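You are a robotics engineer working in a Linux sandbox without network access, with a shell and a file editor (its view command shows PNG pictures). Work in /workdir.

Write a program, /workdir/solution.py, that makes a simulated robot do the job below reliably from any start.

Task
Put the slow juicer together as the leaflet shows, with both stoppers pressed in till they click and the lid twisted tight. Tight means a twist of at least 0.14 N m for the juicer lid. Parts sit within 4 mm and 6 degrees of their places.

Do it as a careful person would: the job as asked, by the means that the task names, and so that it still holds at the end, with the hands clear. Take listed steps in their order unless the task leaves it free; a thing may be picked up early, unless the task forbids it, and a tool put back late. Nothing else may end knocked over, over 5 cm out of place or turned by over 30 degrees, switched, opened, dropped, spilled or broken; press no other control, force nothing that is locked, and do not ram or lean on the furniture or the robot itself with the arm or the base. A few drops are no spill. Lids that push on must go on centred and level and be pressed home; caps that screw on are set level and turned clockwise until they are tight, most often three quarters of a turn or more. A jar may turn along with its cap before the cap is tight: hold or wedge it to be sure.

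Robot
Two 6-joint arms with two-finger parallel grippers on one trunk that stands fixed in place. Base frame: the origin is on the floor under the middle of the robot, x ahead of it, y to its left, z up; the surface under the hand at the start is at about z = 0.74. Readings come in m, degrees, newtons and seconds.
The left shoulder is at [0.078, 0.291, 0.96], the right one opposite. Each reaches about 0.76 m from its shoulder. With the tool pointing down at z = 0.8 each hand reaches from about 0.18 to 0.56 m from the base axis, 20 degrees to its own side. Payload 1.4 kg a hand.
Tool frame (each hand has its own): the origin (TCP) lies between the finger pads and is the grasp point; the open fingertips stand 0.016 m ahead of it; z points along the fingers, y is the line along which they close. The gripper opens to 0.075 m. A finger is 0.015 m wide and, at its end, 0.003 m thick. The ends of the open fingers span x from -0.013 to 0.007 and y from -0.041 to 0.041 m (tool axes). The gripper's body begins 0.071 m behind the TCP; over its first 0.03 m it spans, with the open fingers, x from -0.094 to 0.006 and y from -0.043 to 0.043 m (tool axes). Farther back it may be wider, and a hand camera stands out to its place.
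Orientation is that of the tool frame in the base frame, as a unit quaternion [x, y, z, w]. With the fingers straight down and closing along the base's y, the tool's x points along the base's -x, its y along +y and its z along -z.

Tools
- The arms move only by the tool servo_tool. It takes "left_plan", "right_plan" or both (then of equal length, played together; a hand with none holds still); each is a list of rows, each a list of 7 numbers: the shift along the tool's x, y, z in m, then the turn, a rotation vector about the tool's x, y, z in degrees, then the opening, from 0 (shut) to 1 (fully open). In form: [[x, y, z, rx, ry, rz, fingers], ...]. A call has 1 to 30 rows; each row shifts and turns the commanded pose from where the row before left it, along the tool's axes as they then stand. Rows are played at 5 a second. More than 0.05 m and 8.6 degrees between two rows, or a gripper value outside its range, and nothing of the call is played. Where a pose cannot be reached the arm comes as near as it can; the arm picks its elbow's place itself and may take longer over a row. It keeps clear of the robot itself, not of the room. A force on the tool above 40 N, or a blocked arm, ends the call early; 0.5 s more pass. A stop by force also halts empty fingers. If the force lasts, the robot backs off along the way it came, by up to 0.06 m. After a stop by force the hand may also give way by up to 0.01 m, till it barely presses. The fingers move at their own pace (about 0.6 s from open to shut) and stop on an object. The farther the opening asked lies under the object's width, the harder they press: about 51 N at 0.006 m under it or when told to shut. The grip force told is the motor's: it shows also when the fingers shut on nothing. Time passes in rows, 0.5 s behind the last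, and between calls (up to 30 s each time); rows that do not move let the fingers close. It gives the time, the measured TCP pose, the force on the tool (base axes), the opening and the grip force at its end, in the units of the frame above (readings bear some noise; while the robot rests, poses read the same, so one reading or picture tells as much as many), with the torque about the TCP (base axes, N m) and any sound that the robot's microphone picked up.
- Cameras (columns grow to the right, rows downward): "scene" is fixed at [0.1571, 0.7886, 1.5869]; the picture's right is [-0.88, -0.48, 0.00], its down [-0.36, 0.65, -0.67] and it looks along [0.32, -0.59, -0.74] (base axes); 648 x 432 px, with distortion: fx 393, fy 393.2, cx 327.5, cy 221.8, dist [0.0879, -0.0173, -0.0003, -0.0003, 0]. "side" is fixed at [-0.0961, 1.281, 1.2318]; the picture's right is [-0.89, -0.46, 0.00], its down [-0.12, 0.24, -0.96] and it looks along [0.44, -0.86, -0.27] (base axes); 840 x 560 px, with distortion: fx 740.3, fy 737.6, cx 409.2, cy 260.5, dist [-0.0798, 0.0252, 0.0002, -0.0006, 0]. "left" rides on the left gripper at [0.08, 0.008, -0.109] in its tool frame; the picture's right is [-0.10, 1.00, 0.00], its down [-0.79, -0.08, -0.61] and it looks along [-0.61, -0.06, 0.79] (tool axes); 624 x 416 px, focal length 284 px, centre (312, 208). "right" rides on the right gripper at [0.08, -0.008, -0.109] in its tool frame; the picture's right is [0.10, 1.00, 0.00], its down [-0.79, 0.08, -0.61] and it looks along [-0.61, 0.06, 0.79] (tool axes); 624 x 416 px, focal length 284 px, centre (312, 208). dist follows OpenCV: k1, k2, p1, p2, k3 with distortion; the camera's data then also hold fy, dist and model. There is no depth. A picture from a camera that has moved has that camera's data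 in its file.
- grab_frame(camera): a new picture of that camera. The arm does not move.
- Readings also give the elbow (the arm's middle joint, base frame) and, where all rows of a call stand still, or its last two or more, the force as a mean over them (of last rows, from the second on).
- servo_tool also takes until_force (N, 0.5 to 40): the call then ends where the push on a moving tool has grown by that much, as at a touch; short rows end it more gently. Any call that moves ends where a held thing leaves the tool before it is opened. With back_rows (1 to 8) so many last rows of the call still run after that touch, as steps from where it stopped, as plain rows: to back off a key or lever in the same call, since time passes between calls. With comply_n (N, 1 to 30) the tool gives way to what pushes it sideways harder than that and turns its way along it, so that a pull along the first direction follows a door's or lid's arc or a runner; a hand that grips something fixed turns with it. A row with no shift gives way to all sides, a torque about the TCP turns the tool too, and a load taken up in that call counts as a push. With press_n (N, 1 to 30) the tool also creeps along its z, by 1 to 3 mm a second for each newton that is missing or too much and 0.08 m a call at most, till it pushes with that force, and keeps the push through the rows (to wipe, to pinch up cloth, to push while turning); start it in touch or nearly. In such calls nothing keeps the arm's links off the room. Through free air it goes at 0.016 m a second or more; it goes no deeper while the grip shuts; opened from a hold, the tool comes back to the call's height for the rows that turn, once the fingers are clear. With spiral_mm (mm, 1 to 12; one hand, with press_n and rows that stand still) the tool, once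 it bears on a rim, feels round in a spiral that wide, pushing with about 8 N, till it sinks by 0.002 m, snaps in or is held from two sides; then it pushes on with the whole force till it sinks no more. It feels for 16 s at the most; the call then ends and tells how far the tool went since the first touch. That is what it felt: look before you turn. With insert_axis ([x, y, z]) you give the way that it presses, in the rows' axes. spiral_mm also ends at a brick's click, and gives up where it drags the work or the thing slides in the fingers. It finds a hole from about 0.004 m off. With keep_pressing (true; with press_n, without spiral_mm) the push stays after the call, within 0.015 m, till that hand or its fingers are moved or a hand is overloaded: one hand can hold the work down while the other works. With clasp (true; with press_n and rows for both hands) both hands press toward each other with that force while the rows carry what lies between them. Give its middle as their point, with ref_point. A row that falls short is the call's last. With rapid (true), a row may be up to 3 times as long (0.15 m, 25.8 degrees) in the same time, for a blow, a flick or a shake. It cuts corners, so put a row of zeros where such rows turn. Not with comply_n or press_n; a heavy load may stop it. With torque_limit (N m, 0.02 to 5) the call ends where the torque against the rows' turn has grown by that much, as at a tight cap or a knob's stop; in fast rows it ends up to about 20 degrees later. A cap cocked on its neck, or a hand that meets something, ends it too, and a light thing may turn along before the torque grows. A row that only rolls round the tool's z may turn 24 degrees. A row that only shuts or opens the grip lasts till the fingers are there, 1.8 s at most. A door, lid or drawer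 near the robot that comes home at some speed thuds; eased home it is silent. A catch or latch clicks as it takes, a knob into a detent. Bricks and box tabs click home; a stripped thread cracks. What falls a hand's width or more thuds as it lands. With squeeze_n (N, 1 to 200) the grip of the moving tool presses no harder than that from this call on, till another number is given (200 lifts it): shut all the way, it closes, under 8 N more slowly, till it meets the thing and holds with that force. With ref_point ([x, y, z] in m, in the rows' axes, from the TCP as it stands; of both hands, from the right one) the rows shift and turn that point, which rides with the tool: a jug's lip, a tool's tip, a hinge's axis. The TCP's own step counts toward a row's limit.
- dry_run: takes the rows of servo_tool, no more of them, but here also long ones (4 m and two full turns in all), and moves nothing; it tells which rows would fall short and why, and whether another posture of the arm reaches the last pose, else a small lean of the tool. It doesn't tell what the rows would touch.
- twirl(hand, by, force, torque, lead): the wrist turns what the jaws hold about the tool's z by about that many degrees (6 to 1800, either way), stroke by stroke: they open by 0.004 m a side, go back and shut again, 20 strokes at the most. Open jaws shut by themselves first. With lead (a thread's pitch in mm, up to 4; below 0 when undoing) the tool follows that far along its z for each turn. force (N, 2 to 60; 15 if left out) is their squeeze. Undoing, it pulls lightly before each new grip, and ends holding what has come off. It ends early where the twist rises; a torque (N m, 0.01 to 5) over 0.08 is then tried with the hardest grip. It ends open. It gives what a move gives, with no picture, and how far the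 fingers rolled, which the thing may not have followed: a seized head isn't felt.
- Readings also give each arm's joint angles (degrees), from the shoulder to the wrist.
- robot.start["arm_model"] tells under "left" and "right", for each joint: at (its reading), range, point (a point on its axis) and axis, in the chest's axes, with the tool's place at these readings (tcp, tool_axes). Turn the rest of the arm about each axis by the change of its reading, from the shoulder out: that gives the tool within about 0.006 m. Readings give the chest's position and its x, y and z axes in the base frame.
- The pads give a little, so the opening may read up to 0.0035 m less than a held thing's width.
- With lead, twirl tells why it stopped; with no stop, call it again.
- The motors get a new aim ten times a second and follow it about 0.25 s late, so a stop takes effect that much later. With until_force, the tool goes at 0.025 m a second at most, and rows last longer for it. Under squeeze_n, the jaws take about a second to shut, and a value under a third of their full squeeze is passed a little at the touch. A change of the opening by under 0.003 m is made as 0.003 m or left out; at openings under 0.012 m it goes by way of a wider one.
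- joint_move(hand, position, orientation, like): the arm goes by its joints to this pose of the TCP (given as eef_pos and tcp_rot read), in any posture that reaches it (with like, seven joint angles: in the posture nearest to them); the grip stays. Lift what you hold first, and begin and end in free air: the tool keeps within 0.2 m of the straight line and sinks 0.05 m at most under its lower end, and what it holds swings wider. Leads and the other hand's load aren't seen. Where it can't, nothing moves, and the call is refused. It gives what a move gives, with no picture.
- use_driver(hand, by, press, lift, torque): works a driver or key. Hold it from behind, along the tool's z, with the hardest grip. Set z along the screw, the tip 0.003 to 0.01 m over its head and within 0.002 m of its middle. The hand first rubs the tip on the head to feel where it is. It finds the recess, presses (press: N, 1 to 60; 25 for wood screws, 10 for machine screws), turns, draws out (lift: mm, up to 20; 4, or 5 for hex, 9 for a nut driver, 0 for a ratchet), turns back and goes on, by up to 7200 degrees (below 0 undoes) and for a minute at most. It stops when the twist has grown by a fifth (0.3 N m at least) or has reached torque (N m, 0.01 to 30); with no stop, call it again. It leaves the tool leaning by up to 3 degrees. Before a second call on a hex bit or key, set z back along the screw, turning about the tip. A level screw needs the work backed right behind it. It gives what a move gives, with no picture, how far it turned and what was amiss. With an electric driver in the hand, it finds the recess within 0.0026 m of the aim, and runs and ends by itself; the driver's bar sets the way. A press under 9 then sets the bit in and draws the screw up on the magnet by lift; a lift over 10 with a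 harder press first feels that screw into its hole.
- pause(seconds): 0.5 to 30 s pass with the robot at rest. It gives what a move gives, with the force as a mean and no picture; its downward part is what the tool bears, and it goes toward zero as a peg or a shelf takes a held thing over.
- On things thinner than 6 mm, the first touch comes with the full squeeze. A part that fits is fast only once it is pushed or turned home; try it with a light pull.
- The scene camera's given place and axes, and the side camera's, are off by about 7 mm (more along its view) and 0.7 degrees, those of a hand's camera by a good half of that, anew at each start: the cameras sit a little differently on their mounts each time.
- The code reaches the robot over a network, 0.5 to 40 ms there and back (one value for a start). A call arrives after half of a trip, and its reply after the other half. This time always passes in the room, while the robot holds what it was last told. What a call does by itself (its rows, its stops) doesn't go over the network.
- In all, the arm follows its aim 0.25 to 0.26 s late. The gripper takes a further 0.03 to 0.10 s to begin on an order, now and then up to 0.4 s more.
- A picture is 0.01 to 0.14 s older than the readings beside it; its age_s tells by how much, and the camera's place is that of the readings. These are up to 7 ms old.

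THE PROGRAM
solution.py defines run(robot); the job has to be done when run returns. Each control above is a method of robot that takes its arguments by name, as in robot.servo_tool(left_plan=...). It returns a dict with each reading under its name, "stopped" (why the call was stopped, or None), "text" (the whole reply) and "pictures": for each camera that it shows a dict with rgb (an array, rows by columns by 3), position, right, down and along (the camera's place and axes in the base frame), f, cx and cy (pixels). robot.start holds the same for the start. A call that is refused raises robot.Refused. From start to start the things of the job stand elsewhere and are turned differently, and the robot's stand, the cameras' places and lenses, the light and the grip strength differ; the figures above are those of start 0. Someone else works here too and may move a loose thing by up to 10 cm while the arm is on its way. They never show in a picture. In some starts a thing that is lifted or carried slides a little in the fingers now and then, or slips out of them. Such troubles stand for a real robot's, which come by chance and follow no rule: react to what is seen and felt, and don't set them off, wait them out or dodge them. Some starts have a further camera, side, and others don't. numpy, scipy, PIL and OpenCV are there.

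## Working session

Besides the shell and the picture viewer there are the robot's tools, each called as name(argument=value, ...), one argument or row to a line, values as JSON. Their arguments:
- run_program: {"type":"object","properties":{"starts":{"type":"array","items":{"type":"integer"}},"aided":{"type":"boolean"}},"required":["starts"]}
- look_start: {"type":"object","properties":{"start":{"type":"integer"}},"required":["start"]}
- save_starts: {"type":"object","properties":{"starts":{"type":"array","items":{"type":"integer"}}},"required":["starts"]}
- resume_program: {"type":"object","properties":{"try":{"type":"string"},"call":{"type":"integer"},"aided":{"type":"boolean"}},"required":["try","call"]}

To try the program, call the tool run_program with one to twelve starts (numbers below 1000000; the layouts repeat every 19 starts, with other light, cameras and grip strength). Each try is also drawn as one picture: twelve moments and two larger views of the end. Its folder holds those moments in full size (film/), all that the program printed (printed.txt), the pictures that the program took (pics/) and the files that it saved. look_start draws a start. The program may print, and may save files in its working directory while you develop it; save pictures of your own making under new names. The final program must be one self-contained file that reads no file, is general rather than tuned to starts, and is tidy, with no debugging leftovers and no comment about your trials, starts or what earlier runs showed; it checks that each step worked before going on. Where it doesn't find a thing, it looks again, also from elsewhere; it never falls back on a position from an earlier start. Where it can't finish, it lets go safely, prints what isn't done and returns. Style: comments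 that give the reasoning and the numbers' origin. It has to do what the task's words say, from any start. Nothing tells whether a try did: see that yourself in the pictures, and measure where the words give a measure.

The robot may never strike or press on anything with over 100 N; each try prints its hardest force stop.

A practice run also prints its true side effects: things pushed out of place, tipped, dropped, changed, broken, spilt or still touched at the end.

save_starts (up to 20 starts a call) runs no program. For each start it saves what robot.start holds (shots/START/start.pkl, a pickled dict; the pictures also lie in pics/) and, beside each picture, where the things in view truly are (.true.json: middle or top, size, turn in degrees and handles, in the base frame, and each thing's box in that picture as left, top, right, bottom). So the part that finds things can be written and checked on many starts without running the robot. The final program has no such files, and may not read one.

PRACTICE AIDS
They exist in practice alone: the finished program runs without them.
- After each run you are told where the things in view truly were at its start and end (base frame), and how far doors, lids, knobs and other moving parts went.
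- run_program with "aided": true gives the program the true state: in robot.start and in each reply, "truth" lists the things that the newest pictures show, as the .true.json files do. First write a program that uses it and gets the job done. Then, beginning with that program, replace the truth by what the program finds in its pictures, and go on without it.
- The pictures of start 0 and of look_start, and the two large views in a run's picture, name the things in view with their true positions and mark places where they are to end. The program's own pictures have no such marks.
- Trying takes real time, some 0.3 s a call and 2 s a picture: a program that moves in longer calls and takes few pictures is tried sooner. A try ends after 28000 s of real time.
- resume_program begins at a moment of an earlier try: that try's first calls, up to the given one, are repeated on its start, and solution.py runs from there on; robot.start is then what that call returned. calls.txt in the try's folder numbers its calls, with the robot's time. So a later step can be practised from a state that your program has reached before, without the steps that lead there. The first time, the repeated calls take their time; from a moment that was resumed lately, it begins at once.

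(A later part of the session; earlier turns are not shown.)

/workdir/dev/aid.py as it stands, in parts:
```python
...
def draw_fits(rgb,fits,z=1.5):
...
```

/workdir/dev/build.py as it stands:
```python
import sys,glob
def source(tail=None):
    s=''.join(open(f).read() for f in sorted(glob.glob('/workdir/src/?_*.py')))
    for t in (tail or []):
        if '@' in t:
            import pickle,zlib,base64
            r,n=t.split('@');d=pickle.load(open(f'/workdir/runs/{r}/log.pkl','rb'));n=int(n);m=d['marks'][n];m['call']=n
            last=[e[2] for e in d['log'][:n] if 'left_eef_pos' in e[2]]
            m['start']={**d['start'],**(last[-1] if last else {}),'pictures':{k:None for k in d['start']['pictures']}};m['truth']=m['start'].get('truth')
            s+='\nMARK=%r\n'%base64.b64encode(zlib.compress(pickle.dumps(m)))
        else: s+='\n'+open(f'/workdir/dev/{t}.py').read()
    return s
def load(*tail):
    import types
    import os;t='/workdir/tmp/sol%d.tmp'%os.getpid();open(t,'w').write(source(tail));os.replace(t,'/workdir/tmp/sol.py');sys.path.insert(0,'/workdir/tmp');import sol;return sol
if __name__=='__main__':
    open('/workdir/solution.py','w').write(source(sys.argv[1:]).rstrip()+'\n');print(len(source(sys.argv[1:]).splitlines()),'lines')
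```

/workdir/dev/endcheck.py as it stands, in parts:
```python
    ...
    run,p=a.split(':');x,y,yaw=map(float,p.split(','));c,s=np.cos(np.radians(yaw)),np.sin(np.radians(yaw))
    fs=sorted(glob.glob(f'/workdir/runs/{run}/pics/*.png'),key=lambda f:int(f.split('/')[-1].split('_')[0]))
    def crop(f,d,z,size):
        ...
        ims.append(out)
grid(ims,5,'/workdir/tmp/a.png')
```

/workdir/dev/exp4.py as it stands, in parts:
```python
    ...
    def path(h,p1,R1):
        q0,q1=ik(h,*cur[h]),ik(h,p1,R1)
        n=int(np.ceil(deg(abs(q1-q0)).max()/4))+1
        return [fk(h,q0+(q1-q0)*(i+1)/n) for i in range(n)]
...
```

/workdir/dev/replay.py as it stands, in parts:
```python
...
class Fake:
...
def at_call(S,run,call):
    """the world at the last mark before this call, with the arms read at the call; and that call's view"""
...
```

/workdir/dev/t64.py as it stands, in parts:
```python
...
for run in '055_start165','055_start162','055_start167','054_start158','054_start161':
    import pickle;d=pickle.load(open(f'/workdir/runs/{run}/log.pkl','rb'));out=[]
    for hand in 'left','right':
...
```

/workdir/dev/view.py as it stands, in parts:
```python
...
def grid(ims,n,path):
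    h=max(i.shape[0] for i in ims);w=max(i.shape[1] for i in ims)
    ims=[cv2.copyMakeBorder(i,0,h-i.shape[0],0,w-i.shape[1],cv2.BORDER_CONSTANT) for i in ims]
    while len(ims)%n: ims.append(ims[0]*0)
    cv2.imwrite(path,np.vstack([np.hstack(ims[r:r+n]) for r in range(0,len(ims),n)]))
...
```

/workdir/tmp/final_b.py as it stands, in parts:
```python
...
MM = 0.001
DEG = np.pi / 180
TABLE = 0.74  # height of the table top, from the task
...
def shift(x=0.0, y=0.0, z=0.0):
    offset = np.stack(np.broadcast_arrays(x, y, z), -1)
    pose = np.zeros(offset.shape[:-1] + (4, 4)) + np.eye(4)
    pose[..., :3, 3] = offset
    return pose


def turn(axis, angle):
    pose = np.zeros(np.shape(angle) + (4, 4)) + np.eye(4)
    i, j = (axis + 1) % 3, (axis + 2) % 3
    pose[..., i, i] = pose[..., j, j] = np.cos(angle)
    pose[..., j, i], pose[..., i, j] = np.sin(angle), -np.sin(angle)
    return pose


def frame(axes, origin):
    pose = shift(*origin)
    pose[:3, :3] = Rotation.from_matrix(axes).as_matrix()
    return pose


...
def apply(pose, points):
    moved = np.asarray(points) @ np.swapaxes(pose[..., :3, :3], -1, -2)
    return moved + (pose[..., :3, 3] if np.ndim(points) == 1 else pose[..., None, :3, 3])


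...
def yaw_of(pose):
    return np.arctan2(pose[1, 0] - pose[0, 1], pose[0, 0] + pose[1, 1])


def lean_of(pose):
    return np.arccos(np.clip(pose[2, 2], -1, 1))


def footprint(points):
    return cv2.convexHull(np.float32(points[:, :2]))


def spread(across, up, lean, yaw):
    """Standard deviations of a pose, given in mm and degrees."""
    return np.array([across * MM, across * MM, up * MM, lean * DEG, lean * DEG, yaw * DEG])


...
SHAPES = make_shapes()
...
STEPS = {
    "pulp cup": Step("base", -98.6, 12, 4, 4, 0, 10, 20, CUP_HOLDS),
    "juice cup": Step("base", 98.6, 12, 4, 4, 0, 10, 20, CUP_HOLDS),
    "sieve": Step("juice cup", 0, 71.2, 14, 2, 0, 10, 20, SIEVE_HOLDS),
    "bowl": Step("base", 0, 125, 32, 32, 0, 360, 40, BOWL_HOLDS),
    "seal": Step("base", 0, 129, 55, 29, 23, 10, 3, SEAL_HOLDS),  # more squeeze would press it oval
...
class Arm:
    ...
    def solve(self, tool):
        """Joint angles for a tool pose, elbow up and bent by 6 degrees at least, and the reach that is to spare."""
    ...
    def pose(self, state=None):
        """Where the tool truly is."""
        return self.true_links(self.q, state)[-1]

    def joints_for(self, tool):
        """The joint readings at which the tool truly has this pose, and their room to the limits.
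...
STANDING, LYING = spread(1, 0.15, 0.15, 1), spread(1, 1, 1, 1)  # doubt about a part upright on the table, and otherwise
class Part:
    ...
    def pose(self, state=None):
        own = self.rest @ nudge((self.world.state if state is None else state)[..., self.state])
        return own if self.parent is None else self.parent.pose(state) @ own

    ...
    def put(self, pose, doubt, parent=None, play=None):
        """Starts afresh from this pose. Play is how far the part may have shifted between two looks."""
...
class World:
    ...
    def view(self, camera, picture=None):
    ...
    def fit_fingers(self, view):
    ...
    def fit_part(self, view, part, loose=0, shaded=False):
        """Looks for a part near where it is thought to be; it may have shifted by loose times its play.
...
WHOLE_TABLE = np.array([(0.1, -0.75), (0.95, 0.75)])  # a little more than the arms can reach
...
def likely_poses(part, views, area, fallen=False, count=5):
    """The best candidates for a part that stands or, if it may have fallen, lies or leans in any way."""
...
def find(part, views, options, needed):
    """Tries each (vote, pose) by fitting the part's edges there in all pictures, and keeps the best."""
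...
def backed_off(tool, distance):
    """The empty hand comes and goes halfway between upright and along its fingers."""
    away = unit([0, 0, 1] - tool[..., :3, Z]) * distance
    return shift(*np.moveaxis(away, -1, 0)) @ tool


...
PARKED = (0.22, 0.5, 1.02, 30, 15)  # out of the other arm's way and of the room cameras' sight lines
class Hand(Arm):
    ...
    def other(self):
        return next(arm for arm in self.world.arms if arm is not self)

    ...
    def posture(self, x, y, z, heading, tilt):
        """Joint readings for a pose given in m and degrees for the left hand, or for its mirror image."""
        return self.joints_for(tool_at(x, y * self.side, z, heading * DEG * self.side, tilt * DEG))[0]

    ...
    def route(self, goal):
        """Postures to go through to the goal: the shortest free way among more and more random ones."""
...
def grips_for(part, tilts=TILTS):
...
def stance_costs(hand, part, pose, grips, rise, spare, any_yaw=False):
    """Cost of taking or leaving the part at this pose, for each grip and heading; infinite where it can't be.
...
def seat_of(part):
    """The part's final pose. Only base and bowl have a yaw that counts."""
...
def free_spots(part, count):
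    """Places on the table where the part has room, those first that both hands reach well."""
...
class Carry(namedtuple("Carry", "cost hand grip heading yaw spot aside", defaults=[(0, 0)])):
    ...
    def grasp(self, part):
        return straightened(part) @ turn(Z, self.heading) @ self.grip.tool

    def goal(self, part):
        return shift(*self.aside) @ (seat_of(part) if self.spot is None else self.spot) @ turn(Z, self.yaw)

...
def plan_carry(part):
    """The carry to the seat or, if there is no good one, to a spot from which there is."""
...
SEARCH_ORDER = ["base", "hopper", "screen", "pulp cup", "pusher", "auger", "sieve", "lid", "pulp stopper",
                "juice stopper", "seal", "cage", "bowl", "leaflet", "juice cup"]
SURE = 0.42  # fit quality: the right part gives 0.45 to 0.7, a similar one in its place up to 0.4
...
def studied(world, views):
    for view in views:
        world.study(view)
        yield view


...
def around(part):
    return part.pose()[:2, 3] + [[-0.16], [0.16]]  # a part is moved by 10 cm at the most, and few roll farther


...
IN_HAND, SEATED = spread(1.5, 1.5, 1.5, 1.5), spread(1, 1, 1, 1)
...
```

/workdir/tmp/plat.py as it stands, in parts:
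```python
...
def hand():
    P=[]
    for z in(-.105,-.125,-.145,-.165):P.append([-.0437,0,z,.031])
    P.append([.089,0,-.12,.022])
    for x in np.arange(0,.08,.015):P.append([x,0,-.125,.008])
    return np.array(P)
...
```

```bash
cd /workdir && cat src/c_arm.py src/a_math.py; cat dev/t50.py
```

```text
# ---------------------------------------------------------------------------
# The arms: geometry, and the errors that lie between their readings and the truth.
# ---------------------------------------------------------------------------

# Lengths and joint ranges are those of robot.start["arm_model"], the ranges less about 3 degrees.
UPPER_ARM, FOREARM, FOREARM_SET, WRIST = 0.264, 0.245, 0.06, 0.074
TOOL = shift(0.0437, 0, 0.1664)
JOINT_LOW = np.array([-145, -85, 15, -86, 5, -115]) * DEG
JOINT_HIGH = np.array([170, 115, 172, 86, 175, 115]) * DEG
STIFFNESS = np.array([400, 400, 350, 18, 20, 15])  # N m per radian, from leaning on the table
FULL_GAP = 0.075
NO_GAP = 0.6 * MM  # shut on nothing, the fingers read 0; on the thinnest wall, as the pads give, 1.3 mm or more

# A finger in slices, in mm and tool axes, as measured in the hand's own picture:
# z, lowest x, highest x, and its thickness at those two.
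FINGER = np.array([(16.5, -6, 5.5, 2.4, 2.4), (1.5, -19, 6, 3, 5.2), (-11, -31, 6, 3, 7.4), (-38, -57, 6, 4, 19),
                   (-46, -68, 7, 6, 22.5), (-56, -94, 7.7, 22.7, 22.7), (-66, -94, 7.7, 22.7, 22.7)]) * MM
# What touches things is its convex hull, as the torques show when its flank is pressed on.
FINGER_HULL = np.array([FINGER[0], np.array([-46, -82, 7.4, 20, 22.5]) * MM, *FINGER[-2:]])
# Its outline in the picture (x, distance from the pad's face, z), for finding the camera's mount.
FINGER_OUTLINE = np.array([(-55.8, 3, -37.5), (-24.4, 0.5, -4.3), (-6.1, 0.1, 16.1), (5, 0.2, 16.7), (6, 2.4, 15.9),
                           (5.8, 5.2, 1.5), (6, 7.4, -11.3), (5.5, 22.1, -45.4), (7.7, 22.7, -54)]) * MM
CARRIAGE = np.array([(x, y, z) for x in (-94, 7) for y in (-52, 52) for z in (-101, -66)]) * MM


def finger_slices(gap, levels=FINGER[:, 0], finger=FINGER):
    """Corners of the fingers' slices: (finger, slice, corner, xyz)."""
    x0, x1, t0, t1 = (np.interp(-levels, -finger[:, 0], column) for column in finger.T[1:])
    one = np.array([(x0, 0 * t0, levels), (x1, 0 * t1, levels), (x1, t1, levels), (x0, t0, levels)])
    one = one.transpose(2, 0, 1) + [0, gap / 2, 0]
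    return np.array([one, one * [1, -1, 1]])


@lru_cache
def hand_balls(gap):
    """The hand as balls (x, y, z, radius) in tool axes. The fingers are points, too close for a wall to pass."""
    edges = finger_slices(gap, np.arange(16.5, -60, -3) * MM, FINGER_HULL)
    balls = [(*corner, 0) for corner in edges.reshape(-1, 3)]
    for finger in finger_slices(gap, np.array([16.5, 9, 1.5, -7, -16, -26, -37, -50, -65]) * MM, FINGER_HULL):
        for corners in finger:
            spacing = 0.006 + 0.14 * (FINGER[0, 0] - corners[0, 2])
            for a, b in zip(corners, np.roll(corners, -1, 0)):
                n = int(np.ceil(norm(b - a) / spacing))
                balls += [(*(a + (b - a) * i / n), 0) for i in range(1, n)]
    balls += [(x, y, -0.083, 0.018) for x in (-0.08, -0.056, -0.032, -0.008) for y in np.linspace(-0.036, 0.036, 4)]
    balls += [(-0.0437, 0, z, 0.031) for z in (-0.11, -0.135, -0.16, -0.18)]  # the gripper's motor
    balls += [(x, 0, -0.128, 0.009) for x in np.arange(-0.005, 0.075, 0.012)]  # the camera's boom
    return np.array(balls + [(0.089, 0, -0.121, 0.021)])  # the camera


# Balls on the links: link number, place in that link's axes, radius.
LINK_BALLS = np.array([(0, 0, 0, -0.06, 0.045), (1, 0, 0, 0, 0.05), (2, 0, 0, 0, 0.05), (3, 0, 0, 0, 0.04)]
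                      + [(1, 0, 0, z, 0.038) for z in (0.055, 0.105, 0.16, 0.21)]
                      + [(2, -FOREARM_SET, 0, z, 0.036) for z in (0.03, 0.075, 0.12, 0.16, 0.2)]
                      + [(3, -0.047, 0, WRIST, 0.037), (3, -0.03, 0, 0.03, 0.03)])


class Arm:
    """One arm. Its share of the world's state vector holds the errors of its readings."""
    # Joint offsets, pose of the foot, sag per N m, camera mount, and what is left at any one posture.
    OFFSET, FOOT, SAG, MOUNT, LOCAL = slice(0, 6), slice(6, 12), slice(12, 18), slice(18, 24), slice(24, 30)
    # Their means and spreads, from comparing readings with pictures of known things.
    MEAN = np.r_[np.zeros(10), -0.7 * DEG, 0, np.array([0, 0.03, 0.07, 0.3, 0.5, 0]) * DEG, np.zeros(12)]
    SPREAD = np.r_[np.array([0.6, 0.7, 0.8, 2.2, 1.5, 3.2]) * DEG, spread(7, 7, 0.5, 0.3),
                   np.array([0.01, 0.04, 0.08, 0.2, 0.3, 0.01]) * DEG, spread(3, 5, 0.3, 0.3),
                   spread(0.6, 0.6, 0.2, 0.2)]

    def __init__(self, world, name):
        self.world, self.name = world, name
        self.side = 1 if name == "left" else -1
        self.shoulder = np.array([0.06, 0.3 * self.side, 0.96])
        self.state = world.enlarge(self.MEAN, self.SPREAD)
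        right = unit(np.array([-0.097 * self.side, 0.995, 0]))
        along = unit(np.array([-0.608, -0.0592 * self.side, 0.7915]))
        self.mount = frame(np.c_[right, np.cross(along, right), along], (0.08, 0.0075 * self.side, -0.109))
        self.read(world.robot.start)
        self.aim, self.opening = self.reading, FULL_GAP
        self.q_seen = self.q
        self.load, self.trim = None, np.zeros(3)

    def read(self, reply):
        axes = Rotation.from_quat(reply[self.name + "_tcp_rot"]).as_matrix()
        self.reading = frame(axes, reply[self.name + "_eef_pos"])
        self.q = self.solve(self.reading)[0]
        self.gap = reply[self.name + "_finger_gap"]
        self.force, self.torque = np.array(reply[self.name + "_wrist_force"]), np.array(reply[self.name + "_ft_torque"])

    def links(self, q):
        """Frames of the six links and the tool, by the arm's drawing."""
        q, side = np.moveaxis(q, -1, 0), self.side
        frames = [shift(*self.shoulder) @ turn(Z, -side * q[0])]
        for link in (shift(0.02) @ turn(Y, q[1]), shift(z=UPPER_ARM) @ turn(Y, q[2]),
                     shift(-FOREARM_SET, 0, FOREARM) @ turn(Y, q[3]),
                     shift(z=WRIST) @ turn(X, side * (np.pi / 2 - q[4])), turn(Z, -side * q[5]), TOOL):
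            frames.append(frames[-1] @ link)
        return frames

    def solve(self, tool):
        """Joint angles for a tool pose, elbow up and bent by 6 degrees at least, and the reach that is to spare."""
        wrist = tool @ inv(TOOL)
        x, y, z = np.moveaxis(wrist[..., :3, 3] - self.shoulder, -1, 0)
        bearing = np.arctan2(y, x)
        axes = turn(Z, -bearing) @ wrist
        pitch = wrap(np.arctan2(axes[..., 0, 2], axes[..., 2, 2]) - 0.75 * np.pi) + 0.75 * np.pi
        out, up = np.hypot(x, y) - 0.02 - WRIST * np.sin(pitch), z - WRIST * np.cos(pitch)
        forearm = np.hypot(FOREARM, FOREARM_SET)
        cosine = (out ** 2 + up ** 2 - UPPER_ARM ** 2 - forearm ** 2) / (2 * UPPER_ARM * forearm)
        bend = np.arccos(np.clip(cosine, -1, np.cos(6 * DEG)))
        lift = np.arctan2(out, up) - np.arctan2(forearm * np.sin(bend), UPPER_ARM + forearm * np.cos(bend))
        elbow = bend + np.arctan2(FOREARM_SET, FOREARM)
        swivel = np.pi / 2 + self.side * np.arcsin(np.clip(axes[..., 1, 2], -1, 1))
        roll = -self.side * np.arctan2(axes[..., 1, 0], axes[..., 1, 1])
        q = np.stack([-self.side * bearing, lift, elbow, pitch - lift - elbow, swivel, roll], -1)
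        return q, UPPER_ARM + forearm - np.hypot(out, up)

    def joint_error(self, q, errors):
        """The joints' offsets, and their sag under the links' weight (kg and places fitted to pictures)."""
        frames, torque = self.links(q), np.zeros(np.shape(q))
        for link, mass, place in ((1, 1.4, (0, 0, 0.13)), (2, 0.98, (-0.05, 0, 0.12)),
                                  (3, 0.47, (0, 0, 0.06)), (5, 1.0, (0.01, 0, 0.07))):
            for joint in range(1, min(link, 4) + 1):
                axis = frames[joint][..., :3, Y] if joint < 4 else -self.side * frames[joint][..., :3, X]
                lever = apply(frames[link], place) - frames[joint][..., :3, 3]
                torque[..., joint] += 9.81 * mass * np.cross(lever, axis)[..., Z]
        return errors[..., self.OFFSET] + errors[..., self.SAG] * torque

    def foot(self, errors):
        return shift(*self.shoulder) @ nudge(errors[..., self.FOOT]) @ shift(*-self.shoulder)

    def true_links(self, q, state=None):
        errors = (self.world.state if state is None else state)[..., self.state]
        frames = self.foot(errors) @ np.array(self.links(q + self.joint_error(q, errors)))
        frames[-1] = frames[-1] @ nudge(errors[..., self.LOCAL])
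        return frames

    def pose(self, state=None):
        """Where the tool truly is."""
        return self.true_links(self.q, state)[-1]

    def joints_for(self, tool):
        """The joint readings at which the tool truly has this pose, and their room to the limits.

        Each 1.5 mm of spare reach after the first count like a degree of room."""
        errors = self.world.state[self.state]
        q, spare = self.solve(inv(self.foot(errors)) @ tool @ inv(nudge(errors[self.LOCAL])))
        q = q - self.joint_error(q, errors)
        return q, np.minimum(np.minimum(q - JOINT_LOW, JOINT_HIGH - q).min(-1), (spare / (1.5 * MM) - 1) * DEG)

    def link_balls(self, frames):
        places = [apply(frames[int(ball[0])], ball[1:4]) for ball in LINK_BALLS]
        return np.stack(places, -2), LINK_BALLS[:, 4]

    def balls(self, q):
        """The whole arm, coarsely, at these joint readings."""
        frames, hand = self.true_links(q), hand_balls(round(self.gap, 3))
        hand = np.vstack([hand[hand[:, 3] > 0], [(-0.03, 0, -0.04, 0.055), (0, 0, 0, 0.012 + self.gap / 2)]])
        places, radii = self.link_balls(frames)
        return np.vstack([places, apply(frames[-1], hand[:, :3])]), np.r_[radii, hand[:, 3]]

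"""Puts the slow juicer together in the leaflet's order.

The arms' readings are off by millimetres and degrees, so all is done by sight: the parts' shapes are fitted to the
pictures, and each fit corrects both the part's pose and the arm's errors. A part counts as done once it is seen on
its seat, has clicked or is felt to be tight. One that is moved or slips is sought and taken again.
"""
from collections import namedtuple
from contextlib import suppress
from functools import cached_property, lru_cache
from itertools import chain, islice, product

import cv2
import numpy as np
from numpy.linalg import inv, norm
from scipy.sparse.csgraph import dijkstra
from scipy.spatial import cKDTree
from scipy.spatial.distance import cdist
from scipy.spatial.transform import Rotation

MM = 0.001
DEG = np.pi / 180
TABLE = 0.74  # height of the table top, from the task
X, Y, Z = 0, 1, 2


class Trouble(Exception):
    """A step didn't come out as it should."""


class Lost(Trouble):
    """A part isn't where it is thought to be."""


class Dropped(Lost):
    """A part has left the fingers."""


class NoWay(Trouble):
    """An arm can't get somewhere; it hasn't moved."""


# ---------------------------------------------------------------------------
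# Poses are 4 x 4 matrices. All helpers also take stacks of them.
# ---------------------------------------------------------------------------

def shift(x=0.0, y=0.0, z=0.0):
    offset = np.stack(np.broadcast_arrays(x, y, z), -1)
    pose = np.zeros(offset.shape[:-1] + (4, 4)) + np.eye(4)
    pose[..., :3, 3] = offset
    return pose


def turn(axis, angle):
    pose = np.zeros(np.shape(angle) + (4, 4)) + np.eye(4)
    i, j = (axis + 1) % 3, (axis + 2) % 3
    pose[..., i, i] = pose[..., j, j] = np.cos(angle)
    pose[..., j, i], pose[..., i, j] = np.sin(angle), -np.sin(angle)
    return pose


def frame(axes, origin):
    pose = shift(*origin)
    pose[:3, :3] = Rotation.from_matrix(axes).as_matrix()
    return pose


def nudge(step):
    """The pose for six numbers: a shift and a rotation vector."""
    pose = shift(*np.moveaxis(step[..., :3], -1, 0))
    pose[..., :3, :3] = Rotation.from_rotvec(np.array(step[..., 3:])).as_matrix()
    return pose


def step_between(a, b):
    """The six numbers that lead from pose a to pose b, in a's axes."""
    pose = inv(a) @ b
    return np.concatenate([pose[..., :3, 3], Rotation.from_matrix(pose[..., :3, :3]).as_rotvec()], -1)


def between(a, b, shares):
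    return a @ nudge(np.multiply.outer(shares, step_between(a, b)))


def apply(pose, points):
    moved = np.asarray(points) @ np.swapaxes(pose[..., :3, :3], -1, -2)
    return moved + (pose[..., :3, 3] if np.ndim(points) == 1 else pose[..., None, :3, 3])


def unit(v):
    return v / np.maximum(norm(v, axis=-1, keepdims=True), 1e-12)


def wrap(angle, period=2 * np.pi):
    return (angle + period / 2) % period - period / 2


def yaw_of(pose):
    return np.arctan2(pose[1, 0] - pose[0, 1], pose[0, 0] + pose[1, 1])


def lean_of(pose):
    return np.arccos(np.clip(pose[2, 2], -1, 1))


def footprint(points):
    return cv2.convexHull(np.float32(points[:, :2]))


def spread(across, up, lean, yaw):
    """Standard deviations of a pose, given in mm and degrees."""
    return np.array([across * MM, across * MM, up * MM, lean * DEG, lean * DEG, yaw * DEG])


def tool_at(x, y, z, heading, tilt):
    """A tool pose with the fingers closing level, tilted from straight down toward the heading."""
    return shift(x, y, z) @ turn(Z, heading) @ turn(Y, np.pi - tilt)

from t48 import *
globals().update({k:v for k,v in vars(S).items() if not k.startswith('__')})
for pat in sys.argv[1:]:
    W,p,views,T,last=case(glob.glob('/workdir/tmp/cases/*%s*'%pat)[0],26)
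    find(p,views,likely_poses(p,views,WHOLE_TABLE,True),.3);line=pat+' lean %.0f'%(lean_of(p.pose())/DEG)
    for q in W.parts.values():
        if not q.known: q.put(shift(2,0,TABLE),STANDING)
    for j in range(4):
        t0=time.time()
        try: c=plan_carry(p)
        except NoWay: line+=' NW';break
        if not np.isfinite(c.cost): line+=' XXX';break
        line+=' %s w%.0f t%.0f/%.0f (%.0fs)'%(c.hand.name[0],c.grip.width*1000,np.arccos(-c.grasp(p)[2,2])/DEG,c.cost,time.time()-t0)
        if c.spot is None: break
        line+='>' if lean_of(c.spot)<.1 else '~';p.put(c.goal(p),STANDING)
    print(line)
```

```bash
cd /workdir && for d in runs/0[5-7]*_start*; do s=${d##*start}; m=$((s%19)); if [ $m = 13 -o $m = 16 ] && [ -f $d/log.pkl ]; then echo $d $m $(tail -1 $d/printed.txt | cut -c1-80); fi; done; python3 - <<'E'
import json
for s in (241,244):
    for t in json.load(open(f'/workdir/shots/{s}/pics/000_scene.true.json')):
        print(t if isinstance(t,str) else (t['name'],t.get('centre')),end='; ')
    print()
E
```

```text
runs/057_start165 13 all seated | calls 594 real 971 cpu 126
runs/067_start203 13 OFF pulp cup[ -22.4 -215. -12. ] t0 y0; juice cup[317.4 -97. -12. ] t0 y0; si
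runs/067_start206 16 all seated | calls 615 real 1179 cpu 180
runs/068_start203 13 all seated | calls 632 real 1113 cpu 143
time_s; things; 
time_s; things; 
```

```bash
cd /workdir && cat > dev/t81.py <<'E'
# worlds for the failures of run 072
import sys,time,re;sys.path.insert(0,'/workdir/dev')
from build import load;from replay import *
S=load('aid','rec');globals().update({k:v for k,v in vars(S).items() if not k.startswith('__')})
def world_at(run,name):
    d=pickle.load(open(f'/workdir/runs/{run}/log.pkl','rb'))
    n=min(k for k,m in d['marks'].items() if next(x for x in STEPS if not m['parts'][x]['done'])==name)
    return at_call(S,run,n+1)[0]
def stand(W,**k):
    for n,(x,y,yaw) in k.items(): W.parts[n.replace('_',' ')].put(shift(x,y,TABLE)@turn(Z,yaw*DEG),STANDING)
def show(W):
    for n,p in W.parts.items(): print(n,p.pose()[:3,3].round(3)*1000,'%.0f'%(yaw_of(p.pose())/DEG),end='; ')
    print()
def chain_of(p,n=5):
    line='lean %.0f'%(lean_of(p.pose())/DEG)
    for j in range(n):
        t0=time.time()
        try: c=plan_carry(p)
        except NoWay: line+=' NW';break
        if not np.isfinite(c.cost): line+=' XXX(%.0fs)'%(time.time()-t0);break
        line+=' %s w%.0f t%.0f/%.0f (%.0fs)'%(c.hand.name[0],c.grip.width*1000,np.arccos(-c.grasp(p)[2,2])/DEG,c.cost,time.time()-t0)
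        if c.spot is None: break
        line+='>' if lean_of(c.spot)<.1 else '~%.0f'%(lean_of(c.spot)/DEG);line+=str((c.spot[:2,3]*100).round().astype(int));p.put(c.goal(p),STANDING)
    return line
if __name__=='__main__':
    W=world_at('068_start203','bowl');show(W)
    W=world_at('067_start206','hopper');show(W)
    for n,s in SHAPES.items():
        if n in STEPS or n=='stopper': print(n,sorted({round(lean_of(f)/DEG) for f in s.falls}))
E
python3 dev/t81.py
```

```text
base [537.  23. 741.] -78; leaflet [ 760. -161.  740.] -94; pulp cup [517. 118. 752.] -18; juice cup [558. -74. 752.] 92; sieve [558. -73. 823.] 32; bowl [807. 216. 740.] 78; seal [ 681. -128.  740.] -0; cage [481. 239. 740.] 114; screen [405. 399. 740.] 0; auger [ 350. -279.  740.] -0; pulp stopper [356.  24. 740.] -0; juice stopper [ 333. -117.  740.] -0; lid [ 524. -255.  740.] -0; hopper [ 627. -429.  740.] -0; pusher [ 383. -413.  740.] -0; 
base [588. 215. 741.] 116; leaflet [ 629. -213.  740.] -89; pulp cup [631. 127. 752.] -4; juice cup [547. 303. 751.] 46; sieve [546. 304. 823.] 16; bowl [589. 215. 865.] 115; seal [588. 215. 869.] 116; cage [589. 214. 869.] -64; screen [589. 214. 869.] -45; auger [588. 214. 877.] 116; pulp stopper [623. 141. 887.] 115; juice stopper [555. 287. 886.] 115; lid [589. 215. 915.] 115; hopper [ 460. -307.  740.] -0; pusher [263. -10. 740.] -0; 
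bowl [90, 180]
cage [90, 180]
pulp cup [88, 180]
juice cup [88, 180]
sieve [52, 90, 180]
seal [90, 180]
screen [78, 180]
auger [80, 103, 120, 180]
stopper [54, 90, 122, 180]
lid [114, 180]
hopper [63, 180]
pusher [84, 90, 106, 180]
```

```bash
cd /workdir && cat > dev/t82.py <<'E'
from t81 import *
W=world_at('067_start206','hopper');p=W.parts['hopper']
p.put(shift(.43,.02,TABLE+.044)@turn(X,np.pi),STANDING)
tilts=np.arange(-175, 180, 10)
grips=grips_for(p,tilts*DEG)
def tab(pose):
    c=np.array([stance_costs(h,p,pose,grips,.04,9*MM) for h in W.arms]).min(-1).reshape(2,-1,len(tilts))
    for a in range(2):
        for g in range(c.shape[1]): print('  ',a,g,tilts[np.isfinite(c[a,g])])
print('here');tab(p.pose())
sp=free_spots(p,8);print([s[:2,3].round(2) for s in sp])
print('upright');tab(sp[0])
for ang in (0,90,180,270):
    print('63',ang);tab(sp[0]@turn(Z,ang*DEG)@sorted(p.shape.falls,key=lean_of)[0])
E
cd dev && python3 t82.py
```

```text
here
   0 0 []
   0 1 []
   0 2 [-175 -165 -155 -145 -135 -125  135  145  155  165  175]
   1 0 []
   1 1 []
   1 2 [-175 -165 -155 -145 -135 -125  135  145  155  165  175]
[array([ 0.4, -0.1]), array([0.4, 0.1]), array([0.4, 0. ]), array([0.4, 0.1]), array([ 0.4, -0.1]), array([0.3, 0.1]), array([ 0.4, -0.2]), array([ 0.4, -0.1])]
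upright
   0 0 [-15  -5   5  15  25  35  45  55]
   0 1 [-15  -5   5  15  25  35  45  55]
   0 2 []
   1 0 [-15  -5   5  15  25  35  45  55]
   1 1 [-15  -5   5  15  25  35  45  55]
   1 2 []
63 0
   0 0 [-15  -5  25  35  45  55  65]
   0 1 [-15  -5   5  15  25  35  45  55  65]
   0 2 [-95 -85 -75]
   1 0 [-15  -5   5  15  25  35  45  55]
   1 1 [-15  -5   5  15  25]
   1 2 [-75]
63 90
   0 0 [65]
   0 1 [65]
   0 2 []
   1 0 [-15  -5   5  15  25  35  45  55  65]
   1 1 [-15  -5   5  15  25  35  45  55  65]
   1 2 [-95 -85 -75]
63 180
   0 0 [35 45 55 65]
   0 1 [25 35 45 55 65]
   0 2 [-105  -95  -85  -75]
   1 0 [55 65]
   1 1 [55 65]
   1 2 []
63 270
   0 0 [-15  -5   5  15  25  35  45]
   0 1 [-15  -5   5  15  25  35  45]
   0 2 []
   1 0 [25 35 45 55 65]
   1 1 [55 65]
   1 2 [-105  -95  -85  -75]
```

```bash
cd /workdir && cat > dev/t83.py <<'E'
from t81 import *
W=world_at('068_start203','bowl');p=W.parts['bowl']
# leaning on the tray's corner
for lean in (0,4,8,11):
  for cage in ((.482,.232),(.382,.236)):
    stand(W,cage=(*cage,115))
    ax=np.arctan2(.019+.125-.203,.539+.035-.586)
    pose=shift(.584,.207,.769+lean*.0009)@turn(Z,ax)@turn(Y,-lean*DEG)@turn(Z,-ax-30*DEG)@shift(z=-.029)
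    p.put(pose,STANDING)
    grips=grips_for(p);c=stance_costs(W.arms[0],p,p.pose(),grips,.04,9*MM)
    print(lean,cage,np.isfinite(c).sum(),c.min(),[(s[:2,3]*100).round() for s in free_spots(p,10)],chain_of(p))
E
cd dev && python3 t83.py
```

```text
0 (0.482, 0.232) 377 0.3530187045462523 [array([66., 30.])] lean 0 l w3 t30/3 (1s)
0 (0.382, 0.236) 707 0.3530187045462523 [array([54., 30.]), array([60., 32.]), array([66., 30.])] lean 0 l w3 t30/3 (2s)
4 (0.482, 0.232) 455 0.35673956608673174 [array([66., 30.])] lean 4 l w3 t29/3 (2s)
4 (0.382, 0.236) 798 0.35673956608673174 [array([54., 30.]), array([60., 32.]), array([66., 30.])] lean 4 l w3 t29/3 (2s)
8 (0.482, 0.232) 515 0.3547384349635643 [array([66., 30.])] lean 8 l w3 t29/3 (2s)
8 (0.382, 0.236) 843 0.3547384349635643 [array([54., 30.]), array([60., 32.]), array([66., 30.])] lean 8 l w3 t29/3 (2s)
11 (0.482, 0.232) 564 0.3667915607545214 [array([66., 30.])] lean 11 l w3 t32/3 (2s)
11 (0.382, 0.236) 852 0.3667915607545214 [array([54., 30.]), array([60., 32.]), array([66., 30.])] lean 11 l w3 t32/3 (2s)
```

```bash
cd /workdir && cat runs/072_start241/pics/241_left.json; echo; sed -n 1,60p src/d_vision.py; head -60 runs/072_start241/calls.txt | awk '{printf "%s %s %s; ", $1,$2,substr($4,1,1)}'
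```

```text
{"position": [0.4475, 0.3742, 1.0396], "right": [0.685, 0.7285, 0.0054], "down": [0.3762, -0.3601, 0.8537], "along": [0.6238, -0.5828, -0.5208], "f": 284.4, "cx": 312.0, "cy": 208.0, "age_s": 0.108}

# ---------------------------------------------------------------------------
# Pictures, and fitting a shape's edges to them.
# ---------------------------------------------------------------------------

class View:
    """A picture without distortion, in opponent colours, with the robot masked out."""

    def __init__(self, picture):
        rgb, self.f = picture["rgb"], picture["f"]
        if "dist" in picture:
            lens, ideal = (np.array([[self.f, 0, picture["cx"]], [0, fy, picture["cy"]], [0, 0, 1]])
                           for fy in (picture["fy"], self.f))
            rgb = cv2.undistort(rgb, lens, np.array(picture["dist"]), None, ideal)
        self.centre = np.array([picture["cx"], picture["cy"]]) - 0.5  # pixel centres are whole numbers here
        self.given = frame(np.c_[picture["right"], picture["down"], picture["along"]], picture["position"])
        # Table, walls and floor are grey and fill the brighter half: they set white balance and exposure.
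        sample = rgb[::4, ::4].reshape(-1, 3).astype(float)
        grey = np.median(sample[sample.sum(1) > np.percentile(sample.sum(1), 45)], 0)
        self.colour = cv2.transform((rgb * (0.55 / grey)).astype(np.float32), OPPONENT)
        self.covered = (rgb.max(2) == 0).astype(np.uint8) if "dist" in picture else np.zeros(rgb.shape[:2], np.uint8)
        self.own_hand = np.zeros_like(self.covered)
        self.to_tool = np.eye(4)

    def pixels(self, points):
        return points[..., :2] / np.maximum(points[..., 2:], 1e-3) * self.f + self.centre

    def at(self, image, pixels, outside=0):
        grid = pixels.astype(np.float32).reshape(len(pixels), -1, 2)
        values = cv2.remap(image, grid, None, cv2.INTER_LINEAR, borderValue=outside)
        return values.reshape(pixels.shape[:-1] + image.shape[2:])

    def cover_balls(self, places, radii):
        for place, radius in zip(places, radii):
            if place[2] > 1.5 * radius:
                size = radius * self.f * norm(place) / place[2] ** 2 + 3
                cv2.circle(self.covered, tuple(self.pixels(place).astype(int).tolist()), int(size), 1, -1)

    def cover_hand(self, mount, gap):
        """Draws the camera's own hand. All of it lies at x below 8 mm in tool axes."""
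        self.to_tool = mount
        pieces = [finger[i:i + 2].reshape(-1, 3) for finger in finger_slices(gap) for i in range(len(FINGER) - 1)]
        for corners in pieces + [CARRIAGE]:
            hull = cv2.convexHull(np.round(self.pixels(apply(inv(mount), corners))).astype(np.int32))
            cv2.fillConvexPoly(self.own_hand, hull, 1)
        self.near_hand = cv2.dilate(self.own_hand, np.ones((9, 9), np.uint8))

    def shows(self, points):
        """Whether points in camera axes are in the picture and not behind the robot."""
        pixels = self.pixels(points)
        inside = np.all((pixels > 3) & (pixels < np.array(self.covered.shape[::-1]) - 4), -1) & (points[:, 2] > 0.03)
        u, v = np.round(pixels[inside]).astype(int).T
        hidden = self.covered[v, u] > 0
        if self.own_hand.any():
            hidden |= (self.near_hand[v, u] > 0) & (apply(self.to_tool, points[inside])[:, X] < 8 * MM)
        inside[inside] = ~hidden
        return inside

    @lru_cache(maxsize=6)
    def slope(self, blur):
1 3.7 s; 2 6.6 s; 3 6.6 g; 4 6.7 g; 5 9.6 s; 6 9.7 g; 7 12.0 s; 8 12.0 g; 9 14.3 s; 10 14.3 g; 11 17.9 s; 12 17.9 g; 13 20.2 s; 14 20.2 g; 15 22.4 s; 16 22.4 g; 17 24.8 s; 18 24.8 g; 19 26.7 s; 20 26.7 g; 21 30.7 s; 22 33.6 s; 23 33.6 g; 24 36.0 s; 25 36.0 g; 26 38.4 s; 27 38.4 g; 28 41.9 s; 29 41.9 g; 30 44.3 s; 31 44.3 g; 32 46.4 s; 33 46.4 g; 34 48.8 s; 35 48.8 g; 36 50.8 s; 37 50.8 g; 38 54.7 s; 39 89.2 s; 40 89.2 g; 41 89.4 g; 42 89.5 g; 43 91.2 s; 44 91.2 g; 45 92.5 s; 46 93.6 s; 47 93.6 g; 48 94.9 s; 49 96.0 s; 50 96.9 s; 51 99.6 s; 52 101.0 s; 53 102.3 s; 54 103.6 s; 55 104.9 s; 56 106.2 s; 57 107.5 s; 58 108.9 s; 59 110.2 s; 60 111.5 s; 
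```

```bash
cd /workdir && cat > dev/t84.py <<'E'
# rebuilds the world of an unrecorded run from its pictures
from t81 import *
import json,os
def pictures(run):
    calls=[int(l.split()[0]) for l in open(f'/workdir/runs/{run}/calls.txt') if 'grab' in l]
    fs=[f for f in sorted(glob.glob(f'/workdir/runs/{run}/pics/*.png')) if not f.split('/')[-1].startswith('000')]
    return dict(zip(calls,fs))
def view_of(W,f,gap=.004):
    p=json.load(open(f[:-3]+'json'));p['rgb']=cv2.imread(f)[:,:,::-1].copy();cam=f.split('_')[-1][:-4]
    for a in W.arms:
        if a.name==cam:
            a.reading=frame(np.c_[p['right'],p['down'],p['along']],p['position'])@inv(a.mount);a.q=a.solve(a.reading)[0];a.gap=a.opening=gap;a.aim=a.reading
            a.other.q=a.other.posture(*PARKED)
    v=W.view(cam,p);v.rgb=p['rgb'];return v
def surveyed(run,start):
    st=pickle.load(open(f'/workdir/shots/{start}/start.pkl','rb'));W=World(Fake(st));P=pictures(run);cf=f'/workdir/tmp/surv_{run}.pkl'
    if os.path.exists(cf):
        W.state,W.covariance,W.table,rs=pickle.load(open(cf,'rb'))
        for n,r in rs.items(): W.parts[n].rest=r;W.parts[n].known=True
        return W,P
    for h in W.arms: W.fit_fingers(W.view(h.name,st['pictures'][h.name]))
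    for h in W.arms: h.q=h.posture(*PARKED)
    views=[view_of(W,f) for c,f in P.items() if c<38]
    for n in SEARCH_ORDER:
        p=W.parts[n];print(n,find(p,views,likely_poses(p,views,WHOLE_TABLE),SURE),end='; ')
    W.table=footprint(np.vstack([apply(p.pose(),p.shape.skin) for p in W.parts.values() if p.step]))
    pickle.dump((W.state,W.covariance,W.table,{n:p.rest for n,p in W.parts.items() if p.known}),open(cf,'wb'));return W,P
def seat(W,*names):
    for n in names: p=W.parts[n];p.put(seat_of(p),SEATED,W.parts[p.step.support]);p.done=True
def w241():
    W,P=surveyed('072_start241',241)
    W.base.put(shift(*(W.base.pose()[:2,3]+[.539-.57,.019+.01]),TABLE)@turn(Z,-78*DEG),spread(3,.15,.15,2),play=STANDING);seat(W,'pulp cup','juice cup','sieve')
    p=W.parts['bowl'];p.put(shift(.66,.30,TABLE),STANDING);p.known=False
    views=list(studied(W,(view_of(W,P[c],.01) for c in (213,215,217,219,220,221,223,225))))
    return W,P,p,views
if __name__=='__main__':
    W,P,p,views=w241()
    for needed,count in (SURE,5),(.37,40):
        o=likely_poses(p,views,around(p),True,count)
        for v,q in o[:8]: print('%.2f'%v,q[:3,3]*1000,'%.0f %.0f'%(lean_of(q)/DEG,yaw_of(q)/DEG))
        r=find(p,views,o,needed);print(r,apply(p.pose(),(0,0,.029))*1000,lean_of(p.pose())/DEG,yaw_of(p.pose())/DEG)
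        if r: break
    show(W);c=plan_carry(p);print(c.cost,c.spot);print(chain_of(p))
    try: print(len(c.hand.route(c.hand.joints_for(backed_off(c.grasp(p),.05))[0])))
    except Trouble as e: print(e)
    ims=[draw_fits(v.rgb,[W.fit_part(v,p)],1)[::-1,::-1] for v in views if v.arm]
    from view import grid;grid(ims,3,'/workdir/tmp/a.png')
E
cd dev && time python3 t84.py
```

```text
base True; hopper True; screen True; pulp cup True; pusher True; auger True; sieve True; lid True; pulp stopper True; juice stopper True; seal True; cage True; bowl True; leaflet True; juice cup True; 0.49 [592.4 198.8 740. ] 0 150
0.38 [690.5 220.2 794. ] 90 -140
0.37 [651.2 232.4 740. ] 0 100
0.37 [567.2 215.6 798. ] 180 0
0.32 [717.3 164.3 794. ] 90 -175
0.31 [604.7 220.2 794. ] 90 -40
0.31 [701.6 156.8 798. ] 180 0
False [660. 300. 769.] 0.0 5.677400767603998e-09
0.49 [592.4 198.8 740. ] 0 150
0.38 [690.5 220.2 794. ] 90 -140
0.37 [651.2 232.4 740. ] 0 100
0.37 [567.2 215.6 798. ] 180 0
0.32 [717.3 164.3 794. ] 90 -175
0.31 [604.7 220.2 794. ] 90 -40
0.31 [701.6 156.8 798. ] 180 0
0.30 [555.8 212.2 794. ] 90 -30
True [583.8 205.  737.9] 177.43119609162548 111.06991188779102
base [538.  24. 740.] -78; leaflet [ 761. -161.  740.] -94; pulp cup [517. 120. 752.] -78; juice cup [559. -73. 752.] -78; sieve [559. -73. 823.] -78; bowl [583. 206. 767.] 111; seal [ 682. -129.  740.] -0; cage [481. 237. 740.] 115; screen [404. 396. 740.] 0; auger [ 353. -281.  740.] -0; pulp stopper [ 335. -119.  740.] -0; juice stopper [357.  22. 740.] -0; lid [ 526. -256.  740.] 0; hopper [ 629. -429.  740.] -0; pusher [ 386. -415.  740.] -0; Traceback (most recent call last):
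  File "/workdir/dev/t84.py", line 43, in <module>
    show(W);c=plan_carry(p);print(c.cost,c.spot);print(chain_of(p))
              ~~~~~~~~~~^^^
  File "/workdir/tmp/sol.py", line 1609, in plan_carry
    return plan_tumble(part) if has_fallen(part) and np.isinf(best.cost) else best
           ~~~~~~~~~~~^^^^^^
  File "/workdir/tmp/sol.py", line 1633, in plan_tumble
    return cheapest(options)
  File "/workdir/tmp/sol.py", line 1582, in cheapest
    raise NoWay("there is no room")
sol.NoWay: there is no room

real	2m11.993s
user	2m25.842s
sys	0m1.143s
```

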